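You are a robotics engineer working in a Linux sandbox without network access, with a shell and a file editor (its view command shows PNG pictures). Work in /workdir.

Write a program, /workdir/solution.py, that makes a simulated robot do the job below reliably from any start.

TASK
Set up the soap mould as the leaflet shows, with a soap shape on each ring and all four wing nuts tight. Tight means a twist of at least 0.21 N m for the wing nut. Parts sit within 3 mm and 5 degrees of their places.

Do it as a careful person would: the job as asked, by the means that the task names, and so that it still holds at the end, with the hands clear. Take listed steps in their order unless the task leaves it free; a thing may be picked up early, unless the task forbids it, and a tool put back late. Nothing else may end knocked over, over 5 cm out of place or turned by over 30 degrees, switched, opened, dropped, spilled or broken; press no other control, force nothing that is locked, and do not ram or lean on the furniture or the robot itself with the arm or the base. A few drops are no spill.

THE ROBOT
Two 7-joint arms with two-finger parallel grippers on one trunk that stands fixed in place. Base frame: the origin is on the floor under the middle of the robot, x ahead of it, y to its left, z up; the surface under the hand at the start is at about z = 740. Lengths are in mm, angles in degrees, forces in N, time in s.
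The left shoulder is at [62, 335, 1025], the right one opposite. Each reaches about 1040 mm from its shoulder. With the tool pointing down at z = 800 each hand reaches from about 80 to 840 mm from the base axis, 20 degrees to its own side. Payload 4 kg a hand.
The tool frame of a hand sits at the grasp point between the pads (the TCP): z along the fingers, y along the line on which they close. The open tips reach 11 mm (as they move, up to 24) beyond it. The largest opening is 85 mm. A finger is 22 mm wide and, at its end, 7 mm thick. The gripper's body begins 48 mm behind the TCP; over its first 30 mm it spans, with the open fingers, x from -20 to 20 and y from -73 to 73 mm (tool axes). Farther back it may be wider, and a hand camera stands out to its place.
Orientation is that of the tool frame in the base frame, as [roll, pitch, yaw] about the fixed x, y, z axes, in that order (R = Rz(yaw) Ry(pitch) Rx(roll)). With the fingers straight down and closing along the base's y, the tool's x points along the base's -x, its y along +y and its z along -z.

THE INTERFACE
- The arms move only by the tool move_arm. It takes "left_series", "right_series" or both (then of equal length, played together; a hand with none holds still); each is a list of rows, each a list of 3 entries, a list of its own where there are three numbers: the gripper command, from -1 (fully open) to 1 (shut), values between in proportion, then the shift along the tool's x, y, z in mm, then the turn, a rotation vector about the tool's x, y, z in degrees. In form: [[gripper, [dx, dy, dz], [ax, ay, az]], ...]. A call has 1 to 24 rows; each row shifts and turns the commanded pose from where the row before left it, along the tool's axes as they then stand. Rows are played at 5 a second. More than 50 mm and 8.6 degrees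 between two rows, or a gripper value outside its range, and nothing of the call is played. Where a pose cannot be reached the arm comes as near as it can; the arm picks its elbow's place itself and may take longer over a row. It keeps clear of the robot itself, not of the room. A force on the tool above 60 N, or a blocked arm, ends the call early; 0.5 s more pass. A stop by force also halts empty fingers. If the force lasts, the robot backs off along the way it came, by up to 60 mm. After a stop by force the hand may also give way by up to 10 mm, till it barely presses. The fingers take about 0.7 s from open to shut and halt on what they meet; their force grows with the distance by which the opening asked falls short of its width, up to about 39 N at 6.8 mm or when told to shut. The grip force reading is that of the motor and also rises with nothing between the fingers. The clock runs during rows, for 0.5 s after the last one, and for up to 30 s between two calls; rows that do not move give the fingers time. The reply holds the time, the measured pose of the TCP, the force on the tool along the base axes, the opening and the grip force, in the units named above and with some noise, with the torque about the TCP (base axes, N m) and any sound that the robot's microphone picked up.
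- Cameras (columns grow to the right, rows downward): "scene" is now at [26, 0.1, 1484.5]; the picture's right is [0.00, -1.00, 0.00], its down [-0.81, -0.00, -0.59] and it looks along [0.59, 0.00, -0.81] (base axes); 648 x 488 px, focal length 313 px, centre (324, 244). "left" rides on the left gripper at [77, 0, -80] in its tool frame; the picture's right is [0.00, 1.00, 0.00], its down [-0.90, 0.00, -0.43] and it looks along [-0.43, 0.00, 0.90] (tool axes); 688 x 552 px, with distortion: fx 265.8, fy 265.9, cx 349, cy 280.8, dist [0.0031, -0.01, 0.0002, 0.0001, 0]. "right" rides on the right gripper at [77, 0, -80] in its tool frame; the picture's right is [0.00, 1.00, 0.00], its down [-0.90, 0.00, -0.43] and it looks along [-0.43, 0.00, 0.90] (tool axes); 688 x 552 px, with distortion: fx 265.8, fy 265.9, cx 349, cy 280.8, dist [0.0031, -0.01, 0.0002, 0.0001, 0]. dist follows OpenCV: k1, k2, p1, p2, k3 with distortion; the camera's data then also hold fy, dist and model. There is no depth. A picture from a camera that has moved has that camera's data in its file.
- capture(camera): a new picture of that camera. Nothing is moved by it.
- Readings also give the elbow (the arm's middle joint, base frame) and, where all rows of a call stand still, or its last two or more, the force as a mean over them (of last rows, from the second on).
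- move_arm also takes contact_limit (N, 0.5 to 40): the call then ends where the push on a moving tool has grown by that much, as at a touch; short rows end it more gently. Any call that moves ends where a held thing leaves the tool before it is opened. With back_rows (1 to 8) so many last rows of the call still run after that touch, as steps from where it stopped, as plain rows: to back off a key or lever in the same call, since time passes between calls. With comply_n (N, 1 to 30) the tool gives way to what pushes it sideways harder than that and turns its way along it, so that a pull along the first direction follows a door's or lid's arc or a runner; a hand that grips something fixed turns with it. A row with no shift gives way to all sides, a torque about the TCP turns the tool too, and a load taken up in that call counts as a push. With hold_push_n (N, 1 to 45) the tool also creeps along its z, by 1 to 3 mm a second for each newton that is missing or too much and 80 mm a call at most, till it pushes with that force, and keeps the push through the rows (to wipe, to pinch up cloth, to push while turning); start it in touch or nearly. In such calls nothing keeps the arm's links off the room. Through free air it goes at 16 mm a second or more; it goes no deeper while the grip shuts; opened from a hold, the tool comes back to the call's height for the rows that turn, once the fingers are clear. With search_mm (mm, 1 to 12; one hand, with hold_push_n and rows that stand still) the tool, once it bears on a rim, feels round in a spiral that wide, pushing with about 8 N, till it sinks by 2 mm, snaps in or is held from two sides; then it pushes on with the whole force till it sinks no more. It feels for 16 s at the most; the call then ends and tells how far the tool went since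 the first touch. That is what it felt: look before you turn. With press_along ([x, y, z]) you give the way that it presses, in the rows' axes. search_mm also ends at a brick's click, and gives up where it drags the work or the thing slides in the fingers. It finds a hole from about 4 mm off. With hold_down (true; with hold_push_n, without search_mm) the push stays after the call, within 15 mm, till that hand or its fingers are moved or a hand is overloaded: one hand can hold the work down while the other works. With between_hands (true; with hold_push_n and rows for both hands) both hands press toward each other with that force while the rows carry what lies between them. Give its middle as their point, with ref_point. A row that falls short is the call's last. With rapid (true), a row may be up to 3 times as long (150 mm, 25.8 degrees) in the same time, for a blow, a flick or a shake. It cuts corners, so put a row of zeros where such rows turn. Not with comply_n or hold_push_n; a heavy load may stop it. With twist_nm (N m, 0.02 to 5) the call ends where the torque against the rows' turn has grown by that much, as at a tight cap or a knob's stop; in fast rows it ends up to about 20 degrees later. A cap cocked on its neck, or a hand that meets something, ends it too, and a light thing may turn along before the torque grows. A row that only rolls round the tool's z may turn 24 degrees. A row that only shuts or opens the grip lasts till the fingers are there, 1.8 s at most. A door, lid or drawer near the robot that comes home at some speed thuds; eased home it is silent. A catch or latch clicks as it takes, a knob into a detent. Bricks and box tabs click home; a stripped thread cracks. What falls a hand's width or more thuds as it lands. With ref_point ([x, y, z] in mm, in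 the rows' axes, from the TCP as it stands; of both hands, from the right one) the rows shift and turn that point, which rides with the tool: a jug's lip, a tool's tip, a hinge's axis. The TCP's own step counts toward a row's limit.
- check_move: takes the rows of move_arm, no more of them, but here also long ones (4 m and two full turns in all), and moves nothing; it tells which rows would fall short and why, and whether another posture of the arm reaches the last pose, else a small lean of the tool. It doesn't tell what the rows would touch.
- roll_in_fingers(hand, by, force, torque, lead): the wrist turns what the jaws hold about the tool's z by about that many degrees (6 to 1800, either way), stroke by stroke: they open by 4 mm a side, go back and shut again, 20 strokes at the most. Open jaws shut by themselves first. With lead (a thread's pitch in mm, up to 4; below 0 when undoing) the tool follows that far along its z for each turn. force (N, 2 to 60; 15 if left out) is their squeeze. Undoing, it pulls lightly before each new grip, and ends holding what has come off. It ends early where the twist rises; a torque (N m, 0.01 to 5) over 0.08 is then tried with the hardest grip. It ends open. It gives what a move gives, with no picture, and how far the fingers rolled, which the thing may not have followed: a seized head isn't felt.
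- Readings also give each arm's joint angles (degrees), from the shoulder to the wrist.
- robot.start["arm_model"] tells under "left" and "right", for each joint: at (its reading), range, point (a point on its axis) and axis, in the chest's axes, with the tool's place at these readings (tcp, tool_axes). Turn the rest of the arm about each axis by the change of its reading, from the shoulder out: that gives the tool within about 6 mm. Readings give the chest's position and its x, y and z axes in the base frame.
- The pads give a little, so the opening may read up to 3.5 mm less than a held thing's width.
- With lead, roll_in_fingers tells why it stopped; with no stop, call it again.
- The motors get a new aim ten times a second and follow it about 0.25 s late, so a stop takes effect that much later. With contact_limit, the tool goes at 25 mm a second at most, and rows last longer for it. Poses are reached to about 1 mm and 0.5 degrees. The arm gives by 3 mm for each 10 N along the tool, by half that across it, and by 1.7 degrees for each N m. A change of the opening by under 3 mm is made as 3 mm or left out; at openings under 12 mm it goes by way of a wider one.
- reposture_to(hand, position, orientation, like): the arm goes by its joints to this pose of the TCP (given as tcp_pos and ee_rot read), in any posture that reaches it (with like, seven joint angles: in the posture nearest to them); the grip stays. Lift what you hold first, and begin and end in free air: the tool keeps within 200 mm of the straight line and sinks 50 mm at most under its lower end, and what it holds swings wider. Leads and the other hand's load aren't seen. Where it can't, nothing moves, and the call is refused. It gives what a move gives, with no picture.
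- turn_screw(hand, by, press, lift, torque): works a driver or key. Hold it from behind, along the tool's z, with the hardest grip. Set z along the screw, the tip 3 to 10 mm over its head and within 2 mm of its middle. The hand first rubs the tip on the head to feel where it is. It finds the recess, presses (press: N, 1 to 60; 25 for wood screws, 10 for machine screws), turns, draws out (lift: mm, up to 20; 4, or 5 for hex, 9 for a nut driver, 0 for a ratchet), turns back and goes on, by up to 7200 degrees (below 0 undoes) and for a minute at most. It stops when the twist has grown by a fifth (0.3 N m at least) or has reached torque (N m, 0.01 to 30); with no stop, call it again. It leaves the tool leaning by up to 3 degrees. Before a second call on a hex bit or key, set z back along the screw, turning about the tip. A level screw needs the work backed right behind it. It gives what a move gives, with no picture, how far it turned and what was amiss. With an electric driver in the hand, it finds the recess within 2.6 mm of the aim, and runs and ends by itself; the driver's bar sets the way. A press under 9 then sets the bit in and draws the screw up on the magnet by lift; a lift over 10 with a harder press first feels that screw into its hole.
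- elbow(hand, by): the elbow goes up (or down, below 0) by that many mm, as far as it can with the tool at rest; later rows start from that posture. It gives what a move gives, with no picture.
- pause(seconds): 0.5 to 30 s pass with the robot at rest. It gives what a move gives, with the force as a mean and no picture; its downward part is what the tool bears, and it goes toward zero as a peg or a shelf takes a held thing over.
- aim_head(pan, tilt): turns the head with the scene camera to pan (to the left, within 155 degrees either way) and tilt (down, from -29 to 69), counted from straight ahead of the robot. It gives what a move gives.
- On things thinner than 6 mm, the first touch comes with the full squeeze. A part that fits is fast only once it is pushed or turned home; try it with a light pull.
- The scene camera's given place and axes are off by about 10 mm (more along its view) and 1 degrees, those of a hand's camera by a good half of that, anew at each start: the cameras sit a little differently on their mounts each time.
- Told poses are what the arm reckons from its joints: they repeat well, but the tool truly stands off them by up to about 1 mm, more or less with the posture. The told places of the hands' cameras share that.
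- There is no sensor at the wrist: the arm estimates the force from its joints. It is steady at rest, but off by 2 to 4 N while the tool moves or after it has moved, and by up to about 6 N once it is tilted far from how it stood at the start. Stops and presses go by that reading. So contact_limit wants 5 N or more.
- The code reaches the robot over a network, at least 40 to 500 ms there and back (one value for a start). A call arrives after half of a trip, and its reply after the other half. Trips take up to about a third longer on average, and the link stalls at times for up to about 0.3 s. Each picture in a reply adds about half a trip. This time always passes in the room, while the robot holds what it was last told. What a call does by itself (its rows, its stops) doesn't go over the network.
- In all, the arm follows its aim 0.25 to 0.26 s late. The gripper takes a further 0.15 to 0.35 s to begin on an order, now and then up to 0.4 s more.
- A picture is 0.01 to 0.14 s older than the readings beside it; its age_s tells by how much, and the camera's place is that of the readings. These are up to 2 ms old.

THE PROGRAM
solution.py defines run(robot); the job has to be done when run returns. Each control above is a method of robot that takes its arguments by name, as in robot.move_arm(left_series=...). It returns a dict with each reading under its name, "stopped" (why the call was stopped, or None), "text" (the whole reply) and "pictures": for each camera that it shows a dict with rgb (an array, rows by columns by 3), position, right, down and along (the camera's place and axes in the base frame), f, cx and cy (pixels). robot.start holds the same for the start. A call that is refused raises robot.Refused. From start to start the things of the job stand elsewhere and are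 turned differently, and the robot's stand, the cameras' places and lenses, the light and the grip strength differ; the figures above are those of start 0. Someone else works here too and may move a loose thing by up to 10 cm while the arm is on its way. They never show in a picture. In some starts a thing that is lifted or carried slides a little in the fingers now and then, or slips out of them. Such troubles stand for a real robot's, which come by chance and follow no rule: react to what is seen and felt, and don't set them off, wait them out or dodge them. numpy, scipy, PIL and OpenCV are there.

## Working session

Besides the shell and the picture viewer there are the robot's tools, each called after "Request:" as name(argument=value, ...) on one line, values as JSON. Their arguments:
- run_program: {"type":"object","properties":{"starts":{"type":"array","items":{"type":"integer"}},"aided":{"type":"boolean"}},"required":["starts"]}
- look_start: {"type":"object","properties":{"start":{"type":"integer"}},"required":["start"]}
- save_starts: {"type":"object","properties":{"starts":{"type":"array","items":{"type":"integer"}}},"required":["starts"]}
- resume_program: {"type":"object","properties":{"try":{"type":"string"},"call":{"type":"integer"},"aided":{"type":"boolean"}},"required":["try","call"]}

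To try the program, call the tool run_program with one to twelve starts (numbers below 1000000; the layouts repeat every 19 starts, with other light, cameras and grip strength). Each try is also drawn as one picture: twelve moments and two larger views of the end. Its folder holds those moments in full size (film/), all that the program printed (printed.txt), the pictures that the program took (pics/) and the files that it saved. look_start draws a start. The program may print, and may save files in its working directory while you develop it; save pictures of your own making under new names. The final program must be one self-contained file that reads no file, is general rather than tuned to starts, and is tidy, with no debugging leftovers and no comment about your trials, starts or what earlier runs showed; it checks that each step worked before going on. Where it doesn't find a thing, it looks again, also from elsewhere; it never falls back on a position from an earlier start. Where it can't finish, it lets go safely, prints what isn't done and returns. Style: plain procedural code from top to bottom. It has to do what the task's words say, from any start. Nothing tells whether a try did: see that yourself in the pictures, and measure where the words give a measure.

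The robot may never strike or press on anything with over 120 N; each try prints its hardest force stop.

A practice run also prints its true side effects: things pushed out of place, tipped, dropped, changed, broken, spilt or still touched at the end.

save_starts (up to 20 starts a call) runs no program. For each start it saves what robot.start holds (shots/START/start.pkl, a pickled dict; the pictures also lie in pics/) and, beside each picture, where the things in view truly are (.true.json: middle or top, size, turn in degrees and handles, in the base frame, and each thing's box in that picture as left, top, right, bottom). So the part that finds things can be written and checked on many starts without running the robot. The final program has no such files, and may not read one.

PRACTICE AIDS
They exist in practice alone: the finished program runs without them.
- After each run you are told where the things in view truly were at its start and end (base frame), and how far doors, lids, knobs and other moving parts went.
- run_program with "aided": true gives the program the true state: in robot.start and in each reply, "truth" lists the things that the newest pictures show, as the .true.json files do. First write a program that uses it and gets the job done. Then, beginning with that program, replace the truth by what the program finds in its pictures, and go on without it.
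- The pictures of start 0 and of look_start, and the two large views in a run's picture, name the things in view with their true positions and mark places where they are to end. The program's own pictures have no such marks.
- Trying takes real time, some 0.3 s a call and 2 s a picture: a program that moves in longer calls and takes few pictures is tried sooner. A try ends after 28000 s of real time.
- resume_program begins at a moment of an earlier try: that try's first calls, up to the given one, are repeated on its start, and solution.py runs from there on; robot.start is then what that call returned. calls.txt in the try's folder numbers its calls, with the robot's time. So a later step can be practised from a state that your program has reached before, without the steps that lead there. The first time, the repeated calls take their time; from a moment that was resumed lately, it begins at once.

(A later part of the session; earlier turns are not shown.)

```bash
cd /workdir; cat src/d_survey.py src/e_grip.py
```

```text
# ---------------------------------------------------------------- getting to know the table

KIT = {'long wall': 2, 'clamp bar': 2, 'end wall': 2, 'long divider': 1, 'cross divider': 2,
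       'heart': 2, 'flower': 2, 'star': 2, 'wing nut': 4}
WHOLE_TABLE = ((530, 0), (370, 720))
PLAN, PLAN_SCALE = np.array([101.4, 45.2]), 0.324    # where on the leaflet its plan is, and how large
# Two rounds of looks over the table for each hand: the camera's x and y, its azimuth and its lean.
TOURS = {'left': ([(400, 580, 90, 5), (450, 330, 90, 5), (380, 130, 90, 0)],
                  [(600, 560, 60, 5), (600, 300, 0, 0), (330, 330, 140, 5)]),
         'right': ([(380, -230, 90, -15), (450, -200, 90, 5), (450, 20, 90, 5)],
                   [(600, -250, 60, -10), (600, -60, 0, 0), (350, -200, 140, 5)])}
CAMERA = np.array([77.0, 0, -80])


def wake(robot):
    start = robot.start
    chest = frame(start['chest position'])
    chest[:3, :3] = np.array(start['chest axes']).T
    things.clear()
    last_seen.clear()
    for hand in HANDS:
        model = start['arm_model'][hand]
        arms[hand] = dict(model=model, chest=chest, shoulder=apply(chest, model['point'][1]), grip=-1.0,
                          calibrated=False, parked=True, load=None)
    note(start)
    room['wall'] = min(arms['right']['shoulder'][1] - 105, start['right_elbow'][1] - 65)
    for hand in HANDS:
        arms[hand]['mount'] = inverse(arms[hand]['tool']) @ camera_pose(start['pictures'][hand])
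    for hand in HANDS[::-1]:
        straighten(robot, hand, rest_pose(hand))


def with_camera_at(position, azimuth, lean=0.0):
    pose = tool_frame(STILL, azimuth, lean)
    return shifted(pose, position - apply(pose, CAMERA))


def look_from(robot, hand, position, azimuth=90.0, lean=5.0):
    """A picture with the camera at this position, or as near to it as the arm easily gets."""
    pose = with_camera_at(position, azimuth, lean)
    for _ in range(15):
        if posture(hand, pose)[1] > 5:
            break
        pull = np.array([450 - pose[0, 3], SIDE[hand] * 200 - pose[1, 3], 0])
        pose = shifted(pose, 20 * pull / max(np.linalg.norm(pull), 20))
    travel(robot, hand, pose)
    return look(robot, hand)


def look_over_table(robot, hand, tour):
    return [look_from(robot, hand, (x, y, TABLE + 370), azimuth, lean) for x, y, azimuth, lean in TOURS[hand][tour]]


def look_around(robot, centre):
    hand = 'left' if centre[1] > 0 else 'right'
    spots = [np.clip(centre + (aside, 30), (350, -230), (670, 600)) for aside in (50, -50)]
    return [look_from(robot, hand, (*spot, TABLE + 350)) for spot in spots]


def look_from_all_sides(robot, centre):
    hand, spot = 'left' if centre[1] > 0 else 'right', (*centre, TABLE)
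    views = []
    for azimuth in bearing(hand, tool_frame(spot, 0)) + np.array([130, 45, -45, -130]):
        position = np.clip(apply(frame(spot, azimuth), (130, 0, 320)), (280, -270, 0), (720, 650, 2000))
        views.append(look_from(robot, hand, position, azimuth, 0))
    return views


def find_leaflet(robot):
    """The place at which a leaning sheet is brightest against what lies around it."""
    for pan, tilt in ((0, 48), (12, 42), (-12, 42)):
        note(robot.aim_head(pan=pan, tilt=tilt))
        view = look_from_head(robot)
        bright = np.log(cv2.GaussianBlur(view['rgb'].min(2), (0, 0), 1.0) + 6)
        rims = [rectangle(210 + margin, 148.5 + margin) + (0, 148.5) for margin in (-7, 9)]
        rims = on_sheet([np.linspace(rim, np.roll(rim, -1, 0), 14)[1:-1].reshape(-1, 2) for rim in rims])
        best = (0, (800, 0), 0)
        for step, count, turn in ((10, 36, 3), (2, 6, 0.7)):
            offsets = np.arange(-count, count + 1) * step
            feet = np.stack(np.meshgrid(best[1][0] + offsets, best[1][1] + offsets, TABLE), -1).reshape(-1, 3)
            for yaw in best[2] + turn * np.arange(-10, 11):
                inside, outside = (sample(bright, project(view, feet[:, None] + apply(frame(yaw=yaw), rim)))
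                                   for rim in rims)
                scores = (np.clip(inside - outside, -0.3, 0.3) * (outside > 2.5)).mean(1) / 0.3
                best = max(best, (scores.max(), tuple(feet[scores.argmax()]), yaw))
        if best[0] > 0.5:
            return thing('leaflet', frame(*best[1:]))
    raise Trouble('the leaflet is not to be seen')


def find_base(views, centre, span):
    for _, pose in sightings('base', views, others(*mould()), centre, span, 3):
        nearest = min(views, key=lambda view: apart(view['pose'], pose))
        heights = TABLE + np.array([0] if arms[nearest['hand']]['calibrated'] else [0, -12, 12])
        for turn in (0, 90):
            support, base = measure('base', pose @ frame(yaw=turn), [nearest], [], heights, 25)
            if support > 0.5:
                return thing('base', raised(base['pose'], TABLE - base['pose'][2, 3]))


def base_from_camera(view, pose):
    """The base's pose in the camera's frame as this picture alone shows it, or None."""
    results = []
    for height in (0, -12, 12):
        body = thing('base', raised(pose, height))
        sweep([view], [body], [], 25, 3)
        results.append((fit([view], [body], [], (10, 10, 10, 3, 3, 3), (12, 8, 8, 5, 3, 2, 1.5)), body))
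    support, body = max(results, key=lambda result: result[0])
    print('      base from camera %.2f' % support)  # dev
    return inverse(view['pose']) @ body['pose'] if support > 0.62 else None


def calibrate(robot, hand, base, views):
    """Adds views of the base from all sides, and finds from them how the camera sits on the hand.
    False if they do not agree."""
    arm, middle = arms[hand], apply(base['pose'], (0, 0, FLOOR))
    for turn, aside, height in ((90, 70, 220), (90, -70, 240), (0, 60, 210), (-90, -50, 230)):
        azimuth = bearing(hand, tool_frame(middle, 0)) + turn
        views.append(look_from(robot, hand, middle + apply(frame(yaw=azimuth), (50, aside, height)), azimuth))
    marks = np.c_[rectangle(130, 100), np.full(4, FLOOR)]
    for least in (2, 3):
        seen = [(view['tool'], base_from_camera(view, base['pose'])) for view in views[-4:]]
        seen = [(tool, apply(pose, marks)) for tool, pose in seen if pose is not None]

        def misfit(x):
            place, mount = apply(frame((x[6], x[7], TABLE), x[8]), marks), twisted(arm['mount'], x[:6])
            misses = [(apply(tool @ mount, points) - place).ravel() for tool, points in seen]
            return np.concatenate(misses + [x[:3] / 50])

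        result = least_squares(misfit, np.r_[np.zeros(6), base['pose'][:2, 3], yaw_of(base['pose'])])
        print('      %s camera calibrated to %.2f mm' % (hand, result.fun.std()))  # dev
        if len(seen) < least or result.fun.std() > 2:
            return False
        base['pose'] = frame((*result.x[6:8], TABLE), result.x[8])
        arm.update(mount=twisted(arm['mount'], result.x[:6]), calibrated=True)
        for view in views:
            view['pose'] = view['tool'] @ arm['mount']
            view['clear'] = clear_of_hand(view)
    return True


def look_and_calibrate(robot, hand):
    """Views of this hand's half of the table and of the base, with the camera calibrated on them."""
    for tour in (0, 1, 0):
        views = look_over_table(robot, hand, tour)
        seen = None if all_of('base') and tour == 0 else find_base(views, *WHOLE_TABLE)
        if seen:
            things[:] = others(*all_of('base')) + [seen]
        if all_of('base') and calibrate(robot, hand, all_of('base')[0], views):
            return views
    raise Trouble('the %s camera does not show the mould base well enough' % hand)


def missing():
    return [kind for kind, count in KIT.items() if len(all_of(kind)) < count]


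def find_missing(views, centre, span, wanted=None):
    """Adds to what is known the missing parts that show in this stretch of the table: all that
    stand on it, and those of the wanted kind however they lie."""
    for kind in missing():
        count, found = KIT[kind] - len(all_of(kind)), []
        for score, pose in sightings(kind, views, things, centre, span, count + 3):
            if score > 0.12 and sum(support > 0.7 for support, _ in found) < count:
                found.append(measure(kind, pose, views, things))
                report('found %.2f' % score, *found[-1])  # dev
        if kind == wanted and sum(support > 0.85 for support, _ in found) < count:
            found += [(support - 0.03, body) for support, body in find_fallen(kind, views, things, centre, span)]
            [report('fallen', *f) for f in found[-1:]]  # dev
        for support, body in sorted(found, key=lambda result: -result[0]):
            if support > 0.55 and kind in missing() and all(sunk_into(body, [t]) < 0.1 for t in all_of(kind)):
                things.append(body)


def survey(robot):
    leaflet = find_leaflet(robot)
    things.append(leaflet)
    views = look_and_calibrate(robot, 'left') + look_and_calibrate(robot, 'right')
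    sweep(views, [leaflet], [], 25, 3)
    fit(views, [leaflet], [], ON_TABLE)
    find_missing(views, *WHOLE_TABLE)
    places = np.array([t['pose'][:2, 3] for t in things])
    room.update(wall=min(room['wall'], places[:, 1].min() - 90), table=(places.min(0), places.max(0)))
    things.extend(thing('rack', raised(t['pose'], TABLE - t['pose'][2, 3])) for t in all_of('long divider'))


def find_mould_anew(robot):
    base = all_of('base')[0]
    views = look_around(robot, base['pose'][:2, 3])
    sweep(views, mould(), [], 15, 3)
    if fit(views, mould(), [], ON_TABLE) < 0.55:
        seen = find_base(views, base['pose'][:2, 3], (150, 150))
        if seen:
            turn = wrap(yaw_of(seen['pose']) - yaw_of(base['pose']), 180)
            move_bodies(mould(), np.r_[seen['pose'][:3, 3] - base['pose'][:3, 3], 0, 0, np.radians(turn)])
        if fit(views, mould(), [], ON_TABLE) < 0.5:
            raise Trouble('the mould is not to be found')


def take_stock(robot, kind, centre):
    """Sets right what is known round this spot, then looks over the whole table while a part of this kind is missing."""
    views = look_from_all_sides(robot, centre)
    for body in loose(*KIT):
        if np.linalg.norm(body['pose'][:2, 3] - centre) < 110 + size_of(body['kind']):
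            if has_fallen(body):
                support, seen = fit(views, [body], others(body), ANYHOW), body
            else:
                support, seen = measure(body['kind'], body['pose'], views, others(body))
            report('stock', support, seen)  # dev
            if support < 0.6:
                forget(body)
            body['pose'] = seen['pose']
    find_missing(views, centre, (200, 200), kind)
    for tour, hand in product((0, 1), HANDS):
        if kind in missing():
            find_missing(look_over_table(robot, hand, tour), *WHOLE_TABLE, kind)


def read_plan(view, sheet):
    """The places of the soaps in the leaflet's plan, or None."""
    xs, ys = np.arange(-150, 150, 1.5), np.arange(-120, 120, 1.5)
    pixels = project(view, apply(sheet, on_sheet(PLAN + PLAN_SCALE * np.dstack(np.meshgrid(xs, ys)))))
    shapes = []
    for kind in SOAPS:
        scene = sample(likeness(view, PARTS[kind]['colour']) * view['clear'], pixels).astype(np.float32)
        scores = np.array([cv2.filter2D(scene, -1, stencil(kind, yaw, 1.5)) for yaw in (0, 180)])
        for _ in range(2):
            turned, row, column = np.unravel_index(scores.argmax(), scores.shape)
            if scores.max() < 0.3:
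                return None
            shapes.append((kind, xs[column], ys[row], 180 * turned))
            scores[:, np.hypot(*np.meshgrid(xs - xs[column], ys - ys[row])) < 35] = 0
    spots = np.array([shape[1:3] for shape in shapes])
    misses = np.linalg.norm((spots - spots.mean(0))[:, None] - RINGS, axis=2)
    if misses.min(0).max() > 20:
        return None
    return [(kind, frame((*RINGS[ring], LINER), yaw)) for (kind, _, _, yaw), ring in zip(shapes, misses.argmin(1))]


def read_leaflet(robot):
    sheet = all_of('leaflet')[0]['pose']
    spot = frame(apply(sheet, on_sheet(PLAN)), yaw_of(sheet))
    options = [(hand, with_camera_at(apply(spot, (-back, side * 30, 170)), yaw_of(sheet) + side * 90))
               for back in (90, 130) for hand in HANDS for side in (1, -1)]
    for hand, pose in sorted(options, key=lambda option: -min(posture(*option)[1], 25))[:3]:
        travel(robot, hand, pose)
        plan = read_plan(look(robot, hand), sheet)
        if plan:
            return plan
    raise Trouble('the leaflet cannot be read')




# ---------------------------------------------------------------- choosing a grip

# The sides that the camera may be on, how far the fingers may sit toward it, and how high their tips may be.
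GRIPS = {'long wall': ((0, 180), (10,), (4, 12, 22)), 'end wall': ((0, 180), (0,), (10, 14, 22)),
         'long divider': ((0, 180), (0,), (10, 14, 22)), 'cross divider': ((0, 180), (22,), (10, 14, 22)),
         'heart': (range(0, 360, 90), (0,), (4, 9)), 'star': (range(0, 360, 36), (0,), (4, 9)),
         'flower': (range(30, 390, 60), (0,), (4, 9)), 'clamp bar': ((0, 180), (0,), (3,)),
         'wing nut': ((0, 180, 90, 270, 20, 160, 200, 340), (0, 5, -5), (3,))}
LEANS = (0, 12, -12, 24, -20, 34, -30)
SPARE = 9.0         # how much wider than the part the fingers open
HOVER = 90.0
MEETING = (480, 0, TABLE + 240)     # where one hand gives a plate to the other
MEETING_WAY = 120.0                 # how far the hands come and go along their fingers there
MEETING_SPARE = 34.0


def pinch(offset, across, tips, lean):
    """The tool's pose for closing along y on what spans these values, with its tips this high."""
    slant, reach = np.radians(lean), finger_tip(np.ptp(across))
    position = (offset - (reach - 12) * np.sin(slant), (across.max() + across.min()) / 2,
                tips + reach * np.cos(slant) + 11 * abs(np.sin(slant)))
    return tool_frame(position, 0, lean)


def grip_on(kind, turn, offset, tips, lean):
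    """How a standing part is gripped: the tool's pose in its frame, its width between
    the pads, how far that may differ, and how far under its top the tips reach."""
    across = PARTS[kind]['top'] @ frame(yaw=turn)[:2, 1]
    if kind == 'wing nut' and abs(wrap(turn, 180)) < 30:
        across = np.array([-HUB, HUB]) / 2
    return dict(hold=frame(yaw=turn) @ pinch(offset, across, tips, lean), width=np.ptp(across), tolerance=2.5,
                depth=PARTS[kind]['bulk'][:, 5].max() - tips, laid=np.eye(4))


def clearance(tool, opening, bodies):
    """How far the hand, with its camera and wrist, keeps from these bodies. Room in height counts double."""
    boxes = np.vstack([hand_boxes(opening), WRIST_BOXES])
    points = apply(tool, np.vstack([
        np.stack(np.meshgrid(*[np.linspace(box[k], box[k + 3], 5) for k in range(3)]), -1).reshape(-1, 3)
        for box in boxes]))
    gap = np.inf
    for body in bodies:
        if apart(body['pose'], tool) < 400:
            local, bulk = apply(inverse(body['pose']), points)[:, None], PARTS[body['kind']]['bulk']
            gap = min(gap, (np.maximum(bulk[:, :3] - local, local - bulk[:, 3:]) * (1, 1, 2)).max(2).min())
    return gap


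def footprint(hand, joints, tool):
    """Points under the forearm and the hand."""
    return np.vstack([np.linspace(elbow(hand, joints), wrist(tool), 6), tool[:3, 3]])[:, :2]


def ease(hand, tool, opening, bodies, other_arm=None):
    """How well this hand can work at this pose; below 0 it cannot."""
    joints, margin = posture(hand, tool)
    margin = min(margin, posture(hand, raised(tool, HOVER + 30))[1]) - 4
    if margin < 0:
        return margin
    other_arm = np.array([REST[OTHER[hand]][:2]]) if other_arm is None else other_arm
    gap = np.linalg.norm(footprint(hand, joints, tool)[:, None] - other_arm, axis=2).min() - 230
    gap = min(gap, clearance(tool, opening, bodies), off_wall(tool),
              elbow(hand, joints)[1] - room['wall'] - ELBOW_ROOM)
    if gap < 0.5:
        return gap - 0.5
    toward_back = 0.15 * max(0, apply(tool, CAMERA)[0] - 800)
    across = 0.06 * max(0, -SIDE[hand] * tool[1, 3] - 60)
    return max(1, min(margin, 20) + 3 * min(gap, 7) + 10 - toward_back - across)


def grips_for(body, bodies):
    """The grips that reach a standing part where it is, in groups from the plainest on."""
    turns, offsets, heights = GRIPS[body['kind']]
    for offset, lean, tips in product(offsets, LEANS, () if has_fallen(body) else heights):
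        group = []
        for hand, turn in product(HANDS, turns):
            grip = grip_on(body['kind'], turn, offset, tips, lean)
            taking = ease(hand, body['pose'] @ grip['hold'], grip['width'] + SPARE, bodies)
            oddness = 1.2 * abs(lean) + 2 * (tips - heights[0] + abs(offset - offsets[0]))
            if taking > 0:
                group.append(dict(grip, hand=hand, taking=taking, merit=4 * (not arms[hand]['parked']) - oddness))
        yield group


def level_grip(body, azimuth, offset, tips, lean):
    """A grip with the fingers closing level on a part that lies anyhow, or None if the pads would miss it.
    laid: its pose over a spot once the hand has turned it as near to standing as it can."""
    stance, outline = frame(middle_of(body), azimuth), frame_points(body['kind'])
    lying = inverse(stance) @ body['pose']
    points = apply(lying, outline)
    section = points[np.abs(points[:, 0] - offset) < 20]
    if not len(section):
        return None
    tool, width = pinch(offset, section[:, 1], section[:, 2].min() + tips, lean), np.ptp(section[:, 1])
    along, across, deep = apply(inverse(tool), section).T
    touched = across[(np.abs(along) < 10) & (deep < finger_tip(width) - 1.5)]
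    if not len(touched) or np.ptp(touched) < 0.85 * width or off_table(stance @ tool, width) < 0:
        return None
    if is_small(body['kind']):
        pitch = -np.degrees(np.arctan2(lying[0, 2], lying[2, 2]))
    else:
        pitch = wrap(np.degrees(np.arctan2(lying[2, 0], lying[0, 0])), 180)
    for pitch in (pitch, pitch + 180, 0) if body['kind'] in SAME_UPSIDE_DOWN else (pitch, 0):
        laid = frame(pitch=pitch) @ lying
        laid = raised(laid, -apply(laid, outline)[:, 2].min())
        if off_table(raised(laid @ inverse(lying) @ tool, TABLE + 3), width) > 0:
            break
    return dict(hold=inverse(lying) @ tool, width=width, tolerance=width - 2, laid=laid,
                depth=np.ptp(section[:, 2]) - tips)


def level_grips(body, bodies):
    """The level grips that reach the part, each as deep as it can be, the best first."""
    small, grips = is_small(body['kind']), []
    axis = body['pose'][:3, 2 if small else 0]
    turns = range(0, 360, 15 if small and not has_fallen(body) else 180)
    offsets = (0, 4, -4, 8, -8) if small else (0, 25, -25, 45, -45, 70, -70)
    for turn, offset, lean in product(turns, offsets[:1 if len(turns) > 2 else None], LEANS + (-36, 48, 60)):
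        for tips in (-6, -2, 0.5, 1.5, 4, 10, 18):
            grip = level_grip(body, np.degrees(np.arctan2(axis[1], axis[0])) + turn, offset, tips, lean)
            if grip and clearance(body['pose'] @ grip['hold'], grip['width'] + SPARE, bodies) > 0.5:
                upright = abs(grip['laid'][2, 2]) if small else 0
                merit = 150 * upright - 0.7 * abs(lean) - 0.1 * abs(offset) - max(tips, 0)
                grips += [dict(grip, hand=hand, taking=taking, merit=merit) for hand in HANDS
                          for taking in [ease(hand, body['pose'] @ grip['hold'], grip['width'] + SPARE, bodies)]
                          if taking > 0]
                break
    return sorted(grips, key=lambda grip: -grip['merit'] - grip['taking'])


def best_grip(groups, goals, bodies):
    """The grip that also suits one of these goals best, or None."""
    best = None
    for group in groups:
        for grip, goal in product(group, goals):
            setting = ease(grip['hand'], goal @ grip['laid'] @ grip['hold'], grip['width'] + 6, bodies)
            score = grip['merit'] + grip['taking'] + setting + min(grip['taking'], setting)
            if setting > 0 and (not best or score > best['score']):
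                best = dict(grip, score=score, goal=goal @ grip['laid'])
        if best and best['score'] > 125:
            break
    return best


def choose_grip(body, goals):
    return best_grip(grips_for(body, others(body)), goals, others(body))


def free_spots(body):
    """Poses on the table, among the other things, with room for this part; those in easy reach first."""
    top = PARTS[body['kind']]['top']
    outline = np.linspace(top, np.roll(top, -1, 0), 8).reshape(-1, 2)
    spots = [frame((x, y, TABLE), yaw) for x in range(300, 700, 40) for y in range(-360, 440, 40)
             for yaw in range(0, 360, 45)]
    points = np.array([apply(spot, np.c_[outline, np.zeros(len(outline))]) for spot in spots])
    free = ((points[..., :2] > room['table'][0]) & (points[..., :2] < room['table'][1])).all((1, 2))
    for other in others(body):
        local, bulk = apply(inverse(other['pose']), points)[..., None, :2], PARTS[other['kind']]['bulk']
        free &= np.maximum(bulk[:, :2] - local, local - bulk[:, 3:5]).max(3).min((1, 2)) > 35
    return sorted(compress(spots, free), key=lambda spot: np.hypot(spot[0, 3] - 450, spot[1, 3]))


def best_relay(body, groups, goals):
    """One of these grips with a free spot from which the part can get to its goal, or None."""
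    for spot in free_spots(body)[:240:3] if any(groups) else ():
        grip = best_grip(groups, [spot], others(body))
        onward = grip and best_grip(grips_for(dict(body, pose=spot), others(body)), goals, others(body))
        if onward and onward['score'] > 60:
            return grip


def meeting_for(body, grip):
    """How the other hand can take by its faces a plate that is held by its edges, and where in the air; or None."""
    giver, taker, options = grip['hand'], OTHER[grip['hand']], []
    for turn, offset in product((0, 180), (0, 20, -20)):
        second = grip_on(body['kind'], turn, offset, 10, 0)
        gap = clearance(second['hold'], second['width'] + MEETING_SPARE, [thing('hand', grip['hold'])])
        for yaw, roll in product((0, 20, -20, 180, 160, 200), (45, -45)) if gap > 12 else ():
            meeting = frame(MEETING, yaw, roll=roll)
            tools = [(hand, backed(meeting @ hold, way)) for hand, hold in ((giver, grip['hold']), (taker, second['hold']))
                     for way in (0, MEETING_WAY)]
            if all(SIDE[hand] * wrist(tool)[1] > 100 for hand, tool in tools):
                margin = min(posture(hand, tool)[1] for hand, tool in tools)
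                merit = min(margin, 35) + min(gap, 25) - 0.2 * abs(offset) - 0.2 * abs(wrap(yaw, 180))
                if margin > 8:
                    options.append(dict(second, hand=taker, meeting=meeting, taking=50, merit=merit))
    return max(options, key=lambda option: option['merit'], default=None)


def choose_relay(body, goals):
    """A grip that takes the part to a free spot, standing if that can be; or None. A plate that
    lies on its side is handed over on the way."""
    relay = best_relay(body, list(grips_for(body, others(body))), goals)
    if relay:
        return relay
    grips = level_grips(body, others(body))
    for grip in grips[:30] if not is_small(body['kind']) and 55 < tilt_of(body['pose']) < 125 else ():
        second = meeting_for(body, grip)
        second = second and best_relay(body, [[second]], goals)
        if second:
            return dict(grip, score=grip['taking'], second=second)
    return best_relay(body, [grips[:12]], goals)
```

```bash
cd /workdir; cat src/f_handle.py src/g_nuts.py src/z_run.py
```

```text
# ---------------------------------------------------------------- taking and setting parts

def lower(robot, hand, depth):
    """Goes straight down, till the hand meets something."""
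    return move(robot, hand, raised(arms[hand]['tool'], -depth), 2.5, contact_limit=8)


def release(robot, hand):
    arms[hand]['load'] = None
    if arms[hand]['grip'] == 1:
        set_grip(robot, hand, arms[hand]['width'] + 7)
    move(robot, hand, raised(arms[hand]['tool'], np.clip(CARRY + 60 - arms[hand]['tool'][2, 3], 0, HOVER)), 15)
    set_grip(robot, hand, 85)


def line_up(robot, hand, body, goal):
    """Brings the held part's underside to this pose. The joints stick against small turns, so
    a tilt is left as it is, and a turn is made by way of a larger one."""
    for _ in range(6):
        now = arms[hand]['tool'] @ body['held']
        shift, turn = goal[:3, 3] - now[:3, 3], np.degrees(twist_between(now, goal)[5])
        askew = abs(np.radians(turn)) * size_of(body['kind']) > 0.28
        if not askew and np.hypot(*shift[:2]) < 0.4 and abs(shift[2]) < 1.5:
            break
        shift[:2] *= 0.7
        turns = (np.sign(turn) * -1.0, 0.7 * turn) if askew else (0,)
        follow(robot, hand, [twisted(now, np.r_[shift, 0, 0, np.radians(by)]) @ inverse(body['held']) for by in turns])
    print('      line up', _, shift.round(2), round(turn, 2))  # dev


def watch(robot, hand, target):
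    """Posts this hand's camera to see an upright plate from the side. False if there is no room."""
    busy = arms[OTHER[hand]]
    other_arm, options = footprint(OTHER[hand], busy['joints'], busy['tool']), []
    for direction, (reach, lean) in product(range(0, 360, 15), ((350, -15), (370, -28))):
        broadside = abs(np.sin(np.radians(direction - yaw_of(target))))
        pose = with_camera_at(apply(frame(target[:3, 3], direction), (reach, 0, 240)), direction, lean)
        if broadside > 0.45 and SIDE[hand] * (pose[1, 3] - target[1, 3]) > 0 and pose[0, 3] > 230:
            score = ease(hand, pose, 85, things, other_arm)
            if score > 25:
                options.append((score + 15 * broadside, pose))
    if options:
        arms[hand]['parked'] = False
        if not glide(robot, hand, way_to(hand, max(options, key=lambda option: option[0])[1])):
            return True
        print('      WATCH FAILED')  # dev
    park(robot, hand)
    return False


def side_view(robot, hand, held):
    """A picture from the watching hand, its pose set right by the mould in it; none if that does not show."""
    view, seen = look(robot, hand), [dict(t) for t in mould()]
    sweep([view], seen, [held], 5, 1)
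    support = fit([view], seen, [held], (5, 5, 2, 0.2, 0.2, 3))
    print('      side view %.2f' % support, twist_between(all_of('base')[0]['pose'], seen[0]['pose'])[:3].round(1))  # dev
    view['pose'] = all_of('base')[0]['pose'] @ inverse(seen[0]['pose']) @ view['pose']
    return [view] if support > 0.45 else []


def measure_in_hand(views, body):
    """Updates how the part sits in the fingers, and tells how well it is seen there. The hand's own
    camera, whose view comes first, tells little of its height and tilt."""
    tool, results = views[0]['tool'], []
    trials = [(0, 0, (1, 1, 0, 0, 0, 1) if len(views) == 1 else (3, 1, 3, 0, 3, 1))]
    if len(views) > 1 or body['kind'] not in RACKED:
        trials += [(shift, turn, (3, 1, 3, 0, 3, 1)) for shift, turn in ((8, 6), (14, 22), (24, 8))]
    for shift, turn, slack in trials:
        seen = thing(body['kind'], tool @ body['held'])
        if shift:
            sweep(views[-1:], [seen], others(body), shift, turn, tool[:, [2, 0, 1, 3]])
        fit(views, [seen], others(body), slack, (5, 3, 2, 1.5, 1.5), tool)
        support = np.mean([fit([view], [dict(seen)], others(body), np.zeros(6), (1.5,)) for view in views])
        results.append((support - 0.06 * (shift > 0) - 0.005 * apart(seen['pose'], tool @ body['held']), seen))
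    print('      trials', [round(float(r[0]), 2) for r in results])  # dev
    support, seen = max(results, key=lambda result: result[0])
    body.update(pose=seen['pose'], held=inverse(tool) @ seen['pose'])
    return support


def take(robot, body, grip):
    """Grips and lifts the part. False if it is found to lie otherwise than the grip was chosen for."""
    hand, hold, kind = grip['hand'], grip['hold'], body['kind']
    travel(robot, hand, raised(body['pose'] @ hold, HOVER))
    if not has_fallen(body):
        support, seen = measure(kind, body['pose'], [look(robot, hand)], others(body))
        report('hover', support, seen)  # dev
        if support < 0.5:
            raise Trouble('the %s is not where it was' % kind)
        change, body['pose'] = distance(body['pose'], seen['pose'], 60), seen['pose']
        if change > 8:
            return False
    arms[hand]['grip'], above = grip_for(grip['width'] + SPARE), grip['depth'] + 14
    check(move(robot, hand, raised(body['pose'] @ hold, above), 15))
    support = fit([look(robot, hand)], [body], others(body), (1, 1, 0, 0, 0, 1))
    report('near', support, body)  # dev
    if support < 0.45:
        raise Trouble('the %s is not where it was' % kind)
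    move(robot, hand, raised(body['pose'] @ hold, above - 6))
    move(robot, hand, body['pose'] @ hold, 4, contact_limit=8)
    if distance(arms[hand]['tool'], body['pose'] @ hold, 0) > 3:
        raise Trouble('the fingers met something beside the %s' % kind)
    opening = arms[hand]['width']
    set_grip(robot, hand, 0)
    print('      width', arms[hand]['width'], round(grip['width'], 1))  # dev
    if abs(arms[hand]['width'] - grip['width']) > grip['tolerance']:
        set_grip(robot, hand, opening)
        raise Trouble('the %s is not square in the fingers' % kind)
    body.update(held=inverse(hold), taken_from=body['pose'])
    arms[hand]['load'] = body
    if move(robot, hand, raised(arms[hand]['tool'], 20), 7):
        raise Trouble('the %s did not come up' % kind)
    return True


def set_down(robot, hand, body, spot):
    travel(robot, hand, raised(spot @ inverse(body['held']), 45))
    line_up(robot, hand, body, raised(spot, 18))
    lower(robot, hand, 24)
    release(robot, hand)
    body['pose'] = spot


def hand_over(robot, body, second):
    """Passes a plate that one hand holds by its edges to the other, which takes it by its faces."""
    taker, giver = second['hand'], OTHER[second['hand']]
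    travel(robot, giver, second['meeting'] @ inverse(body['held']))
    body['pose'] = arms[giver]['tool'] @ body['held']
    arms[taker].update(parked=False, grip=grip_for(second['width'] + MEETING_SPARE))
    check(glide(robot, taker, way_to(taker, backed(body['pose'] @ second['hold'], MEETING_WAY))))
    support = fit([look(robot, hand) for hand in HANDS], [body], [], ANYHOW, (20, 12, 8, 5, 3, 2, 1.5))
    report('meeting', support, body)  # dev
    if support < 0.4:
        raise Trouble('the %s is not to be seen in the fingers' % body['kind'])
    tool, opening = body['pose'] @ second['hold'], arms[taker]['width']
    check(move(robot, taker, backed(tool, 50), 15))
    stopped = move(robot, taker, tool, 4, contact_limit=8)
    if not stopped:
        set_grip(robot, taker, 0)
    print('      taker', stopped, arms[taker]['width'], arms[taker]['force'], arms[giver]['force'])  # dev
    taken = not stopped and 2 < arms[taker]['width'] < second['width'] + 6
    leaver = giver if taken else taker
    set_grip(robot, leaver, 70 if taken else opening)
    move(robot, leaver, backed(arms[leaver]['tool'], MEETING_WAY), 15)
    set_grip(robot, leaver, 85)
    if not taken:
        raise Trouble('the %s cannot be handed over' % body['kind'])
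    body.update(held=inverse(second['hold']), taken_from=second['goal'])
    arms[giver]['load'], arms[taker]['load'] = None, body


def relay(robot, body, grip):
    """Brings the held part to a free spot, and sees how it lies there."""
    if 'second' in grip:
        grip = grip['second']
        hand_over(robot, body, grip)
    set_down(robot, grip['hand'], body, grip['goal'])
    forget(body)
    take_stock(robot, body['kind'], middle_of(body)[:2])


def see_held(robot, hand, body, watched):
    """Measures the mould and the held part in fresh pictures."""
    view, before = look(robot, hand), body['held']
    body['pose'] = view['tool'] @ body['held']
    seen = fit([view], mould(), [body], ON_MOULD)
    if seen < 0.45:
        raise Trouble('the mould is not where it was')
    held = measure_in_hand([view] + (side_view(robot, OTHER[hand], body) if watched else []), body)
    slid = twist_between(before, body['held'])  # dev
    print('      held %.2f mould %.2f slid' % (held, seen), slid[:3].round(1), np.degrees(slid[3:]).round(1))  # dev
    report('      ', held, body)  # dev
    if held < 0.4:
        raise Trouble('the %s is not to be seen in the fingers' % body['kind'])
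    return view


def aim(robot, hand, body, anchor, place, height, watched):
    """Brings the held part level and this high over its place, as the cameras see it."""
    for _ in range(6):
        view = see_held(robot, hand, body, watched)
        if anchor['kind'] == 'stud':
            was = anchor['pose']  # dev
            support = fit([view], [anchor], [body], (1.5, 1.5, 0, 0, 0, 0))
            print('      stud %.2f' % support, twist_between(was, anchor['pose'])[:2].round(1))  # dev
        goal = raised(anchor['pose'] @ place, height)
        error = twist_between(body['pose'], goal)
        print('      off', error[:3].round(1), np.degrees(error[3:]).round(1))  # dev
        if np.linalg.norm(error[:3]) < 4 and np.linalg.norm(error[3:5]) * max(size_of(body['kind']), 55) < 3:
            return
        if move(robot, hand, goal @ inverse(body['held']), 5, contact_limit=10):
            check(move(robot, hand, raised(arms[hand]['tool'], 10)))
    raise Trouble('the %s cannot be held still over its place' % body['kind'])


def wiggle(robot, hand, size):
    """Sinks slowly while swaying along and across the part, so that an end that has caught slips in."""
    start = arms[hand]['tool']
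    phases = np.linspace(0, 2 * np.pi, 25)[1:]
    shifts = np.c_[0.8 * size * np.sin(2 * phases), size * np.sin(3 * phases), -phases]
    poses = [shifted(start, shift) for shift in apply(frame(yaw=yaw_of(start)), shifts)]
    stopped = follow(robot, hand, poses, contact_limit=12)
    if stopped:
        move(robot, hand, raised(start, arms[hand]['tool'][2, 3] - start[2, 3] + 1))
    print('      wiggle', size, (arms[hand]['tool'][:3, 3] - start[:3, 3]).round(1), bool(stopped), arms[hand]['force'])  # dev


def feel_home(robot, hand, body, goal, entry):
    """Lowers the held part to its place. False if it stays caught on the way."""
    arm, home = arms[hand], (goal @ inverse(body['held']))[2, 3]
    line_up(robot, hand, body, raised(goal, entry + 5))
    for height, size in ((entry - 2, 1.5), (-3, 1.5), (-3, 2.2), (-3, 3), (-3, 0)):
        lower(robot, hand, arm['tool'][2, 3] - home - height)
        print('      lowered to %.1f' % (arm['tool'][2, 3] - home), arm['force'])  # dev
        if arm['tool'][2, 3] - home < (20 if body['kind'] in SOAPS else min(5, entry / 2 - 0.5)):
            return True
        if size and body['kind'] not in SOAPS:
            wiggle(robot, hand, size)
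    return False


def misses(body, goal):
    """How far the part, as last measured, is beside its goal, over it at its higher end, and turned."""
    miss = twist_between(goal, body['pose'])
    print('      miss', body['kind'], miss[:3].round(1), np.degrees(miss[3:]).round(1))  # dev
    return np.array([np.hypot(*miss[:2]), miss[2] + np.hypot(*miss[3:5]) * size_of(body['kind']),
                     0 if body['kind'] == 'wing nut' else np.degrees(abs(miss[5]))])


def see_standing(robot, hand, body, anchor, place):
    """Measures the mould, and the part at the height of its place. Tells how well it is seen there."""
    view = look(robot, hand)
    body['pose'] = anchor['pose'] @ place
    fit([view], mould(), [body], ON_MOULD)
    body['pose'] = anchor['pose'] @ place
    if body['kind'] == 'wing nut':
        body['pose'] = measure('wing nut', body['pose'], [view], mould(), shift=3)[1]['pose']
    elif body['kind'] in SOAPS:
        sweep([view], [body], mould(), 8, 8)
    support = fit([view], [body], mould(), (2, 2, 0, 0, 0, 2))
    report('standing', support, body)  # dev
    return support


def centre_soap(robot, hand, body, anchor, place):
    """Shifts a held soap that stands on the liner till it is seen in the middle of its ring."""
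    for _ in range(4):
        if see_standing(robot, hand, body, anchor, place) < 0.45:
            return False
        if all(misses(body, anchor['pose'] @ place) < (1.1, 1, 2)):
            break
        body['held'] = inverse(arms[hand]['tool']) @ body['pose']
        move(robot, hand, raised(arms[hand]['tool'], 5))
        line_up(robot, hand, body, raised(anchor['pose'] @ place, 4))
        lower(robot, hand, 6.5)
    return True


def went_home(robot, hand, body, anchor, place, entry, watched):
    """One try at bringing the held part down on its place."""
    aim(robot, hand, body, anchor, place, entry + (25 if body['kind'] == 'wing nut' else 5), watched)
    if not feel_home(robot, hand, body, anchor['pose'] @ place, entry):
        return False
    if body['kind'] in SOAPS:
        return centre_soap(robot, hand, body, anchor, place)
    if watched:
        see_held(robot, hand, body, watched)
    return not watched or all(misses(body, anchor['pose'] @ place) < (4, 7, 4))


def put(robot, body, grip, anchor, entry):
    """Sets the held part on its place. entry: how far over that its underside first meets the mould."""
    hand, kind, place = grip['hand'], body['kind'], inverse(anchor['pose']) @ grip['goal']
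    high = max(entry + 40, TABLE + STUD_TOP + 35 - grip['goal'][2, 3])
    travel(robot, hand, raised(grip['goal'] @ inverse(body['held']), high))
    watched = not is_small(kind) and watch(robot, OTHER[hand], raised(grip['goal'], entry + 20))
    for _ in range(3):
        if went_home(robot, hand, body, anchor, place, entry, watched):
            break
        depth = (anchor['pose'] @ place @ inverse(body['held']))[2, 3] + entry + 25 - arms[hand]['tool'][2, 3]
        check(move(robot, hand, raised(arms[hand]['tool'], depth), 6))
    else:
        raise Trouble('the %s does not go home' % kind)
    release(robot, hand)
    if see_standing(robot, hand, body, anchor, place) < 0.45 or any(misses(body, anchor['pose'] @ place) > (2.4, 1, 4)):
        raise Trouble('the %s has not stayed in its place' % kind)
    body.update(placed=True, place=inverse(all_of('base')[0]['pose']) @ anchor['pose'] @ place)
    if kind != 'wing nut':
        body['pose'] = anchor['pose'] @ place


def free_hands(robot):
    """Puts back what a hand holds, notes where it has lost something, and draws the hands up."""
    for hand in HANDS:
        body = arms[hand]['load']
        if body and arms[hand]['width'] < 2:
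            body['pose'] = arms[hand]['tool'] @ body['held']
            forget(body)
        if body and arms[hand]['width'] >= 2:
            set_down(robot, hand, body, body['taken_from'])
        elif arms[hand]['grip'] > -1:
            release(robot, hand)


def recover(robot, kind, body):
    """Frees the hands, and finds the mould and the part again."""
    for _ in range(2):
        with suppress(Trouble):
            free_hands(robot)
    find_mould_anew(robot)
    pose = body['pose'] if body else last_seen.get(kind, all_of('base')[0]['pose'])
    take_stock(robot, kind, pose[:2, 3])


def set_part(robot, kind, anchor, place, entry):
    """Sets a part of this kind on a place given in the anchor's frame."""
    turns = range(0, 360, 45 if kind == 'wing nut' else PARTS[kind]['period'])
    for _ in range(10):
        body = None
        try:
            goals = [anchor['pose'] @ place @ frame(yaw=turn) for turn in turns]
            at_hand = [t for t in loose(kind) if has_fallen(t) or t['pose'][2, 3] > TABLE + RACK + 4] or loose(kind)
            options = [(grip, t) for t in at_hand for grip in [choose_grip(t, goals)] if grip]
            relays = [] if options else [(grip, t) for t in at_hand for grip in [choose_relay(t, goals)] if grip]
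            if not options + relays:
                raise Trouble('no %s is within reach' % kind)
            grip, body = max(options + relays, key=lambda option: option[0]['score'])
            print(kind, grip['hand'], round(grip['score']), 'RELAY' if relays else '', 'HANDOVER' * ('second' in grip))  # dev
            if take(robot, body, grip):
                if options:
                    return put(robot, body, grip, anchor, entry)
                relay(robot, body, grip)
        except Trouble as trouble:
            print('Trying again: %s.' % trouble)
            recover(robot, kind, body)
    raise Trouble('a %s cannot be set' % kind)


# ---------------------------------------------------------------- tightening the nuts

TIGHT = 0.5         # N m: over twice what is asked, as the arm reads a twist only roughly
WIDE = 44.0         # an opening that clears a nut's wings
PITCH = 1.0


def wound(hand):
    """How far the hand is turned clockwise from having its camera away from the shoulder."""
    return SIDE[hand] * present_turn(hand)


def nut_grip(hand, nut, turn):
    """The tool's pose on the nut's hub, wound this far."""
    spot = (*nut['pose'][:2, 3], TABLE + CLAMP_TOP + 4 + finger_tip(HUB))
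    return tool_frame(spot, bearing(hand, tool_frame(spot, 0)) - turn)


def spun(hand, by, height):
    """The way of a clockwise turn about the fingers that ends at this height."""
    start = arms[hand]['tool']
    return steps_to(start, twisted(start, (0, 0, height - start[2, 3], 0, 0, -np.radians(by))), -by)


def snug(robot, hand, idle):
    """Turns on in small steps while the nut resists. True once it resists with the twist wanted.
    idle: what the twist reads with nothing to turn."""
    twists = []
    while wound(hand) < 160 and len(twists) < 22 and (len(twists) < 4 or np.mean(twists[-3:]) > 0.12):
        play(robot, hand, [[STILL, [0.0, 0.0, 4.0]], [STILL, STILL], [STILL, STILL]])
        twists.append(arms[hand]['twist'] - idle)
        if len(twists) > 2 and np.mean(twists[-3:]) > TIGHT:
            print('      snug', round(idle, 2), np.round(twists, 2))  # dev
            return True
    print('      not snug', round(idle, 2), np.round(twists, 2))  # dev
    return False


def run_down(robot, hand, nut):
    """Turns the nut between the open fingers by half turns. True once it is tight."""
    height, idle = arms[hand]['tool'][2, 3], []
    for _ in range(24):
        idle.append(arms[hand]['twist'])
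        set_grip(robot, hand, 0)
        if abs(arms[hand]['width'] - HUB) > 3:
            print('      hub width', arms[hand]['width'])  # dev
            return False
        start = wound(hand)
        resists = follow(robot, hand, spun(hand, np.clip(80 - start, 30, 180), height - 1.5), twist_nm=0.35)
        nut['sunk'] += PITCH * (wound(hand) - start) / 360
        print('      stroke', _, round(wound(hand)), arms[hand]['twist'], idle[-1], arms[hand]['force'], bool(resists), arms[hand]['joints'][2])  # dev
        if resists and snug(robot, hand, np.median(idle)):
            return True
        if wound(hand) > 10:
            set_grip(robot, hand, WIDE)
            check(glide(robot, hand, spun(hand, -180, height)))
    return False


def see_nut(robot, hand, nut):
    """Measures the mould and the nut on its stud."""
    travel(robot, hand, raised(nut_grip(hand, nut, -90), 50))
    view = look(robot, hand)
    if fit([view], mould(), [], ON_MOULD) < 0.45:
        raise Trouble('the mould is not where it was')
    height = TABLE + max(THREAD - nut['sunk'], CLAMP_TOP)
    support, seen = measure('wing nut', nut['pose'], [view], others(nut), [height], 2)
    report('on stud', support, seen)  # dev
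    if support < 0.5:
        raise Trouble('a wing nut is not to be seen on its stud')
    nut['pose'] = seen['pose']


def tighten(robot, nut):
    around = loose(*KIT) + all_of('leaflet')
    hand = max(HANDS, key=lambda hand: min(ease(hand, nut_grip(hand, nut, turn), WIDE, around)
                                           for turn in range(-100, 141, 30)))
    nut['sunk'] = 0.0
    for _ in range(4):
        try:
            see_nut(robot, hand, nut)
            grip = nut_grip(hand, nut, wrap(yaw_of(nut_grip(hand, nut, -70)) - yaw_of(nut['pose']), 180) - 70)
            arms[hand]['grip'] = grip_for(WIDE)
            travel(robot, hand, raised(grip, 25))
            check(move(robot, hand, grip, 4, contact_limit=8))
            if not run_down(robot, hand, nut):
                raise Trouble('a wing nut does not get tight')
            if nut['sunk'] < THREAD - CLAMP_TOP - 2:
                raise Trouble('a wing nut binds before it is down')
            set_grip(robot, hand, WIDE)
            release(robot, hand)
            nut['tight'] = True
            return see_nut(robot, hand, nut)
        except Trouble as trouble:
            print('Trying again: %s.' % trouble)
            set_grip(robot, hand, WIDE)
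            release(robot, hand)
            find_mould_anew(robot)
    raise Trouble('a wing nut cannot be tightened')


# ---------------------------------------------------------------- the job

def inspect(robot):
    """Looks the mould over from two sides. What is not in its place counts as loose again."""
    base = all_of('base')[0]
    find_mould_anew(robot)
    hand = 'left' if base['pose'][1, 3] > 0 else 'right'
    views = [look_from(robot, hand, apply(base['pose'], (aside, 30, 250))) for aside in (45, -45)]
    fit(views, mould(), [], ON_MOULD)
    for body in [t for t in all_of(*KIT) if t['placed'] and t['kind'] != 'wing nut']:
        seen = thing(body['kind'], base['pose'] @ body['place'])
        support = fit(views, [seen], others(body), (2, 2, 0, 0, 0, 2))
        print('      inspect %.2f' % support)  # dev
        if support < 0.35 or any(misses(seen, base['pose'] @ body['place']) > (2.8, 1, 4.7)):
            body['placed'] = False


def set_soaps(robot, plan):
    """Sets a soap on each ring that lacks one, till the mould is seen to be right."""
    base = all_of('base')[0]
    for _ in range(3):
        for kind, place in plan:
            if not any(t['placed'] and apart(t['place'], place) < 5 for t in all_of(kind)):
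                set_part(robot, kind, base, place, 45)
        inspect(robot)
        if not loose(*SOAPS):
            return


def assemble(robot):
    survey(robot)
    plan = read_leaflet(robot)
    base = all_of('base')[0]
    for y, yaw in ((-90, 0), (90, 180)):
        set_part(robot, 'long wall', base, frame((0, y, FLOOR), yaw), STUD_TOP - FLOOR)
    for x, yaw in ((97, 90), (-97, -90)):
        set_part(robot, 'end wall', base, frame((x, 0, FLOOR), yaw), 40)
    set_part(robot, 'long divider', base, frame((0, 0, LINER)), 40)
    for x in (31, -31):
        set_part(robot, 'cross divider', base, frame((x, 0, LINER), 90), 40)
    set_soaps(robot, plan)
    for x in (112, -112):
        set_part(robot, 'clamp bar', base, frame((x, 0, RIM), 90), STUD_TOP - RIM)
    things.extend(thing('stud', base['pose'] @ frame((x, y, CLAMP_TOP)), placed=True) for x, y in STUDS)
    for stud in all_of('stud'):
        set_part(robot, 'wing nut', stud, frame((0, 0, THREAD - CLAMP_TOP)), STUD_TOP - THREAD)
    for nut in all_of('wing nut'):
        tighten(robot, nut)
    set_soaps(robot, plan)


def left_undone():
    unset = {kind: count - sum(t['placed'] for t in all_of(kind)) for kind, count in KIT.items()}
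    slack = KIT['wing nut'] - sum('tight' in nut for nut in all_of('wing nut'))
    return ['%d x %s to set' % (count, kind) for kind, count in unset.items() if count] + (
        ['%d x wing nut to tighten' % slack] if slack else [])


def run(robot):
    for stage in (wake, assemble, free_hands, park_both):
        try:
            stage(robot)
        except (Trouble, robot.Refused) as trouble:
            print('Giving up: %s.' % trouble)
    undone = left_undone()
    print('Not done: %s.' % ', '.join(undone) if undone else 'Done: the mould is set up and its nuts are tight.')
```

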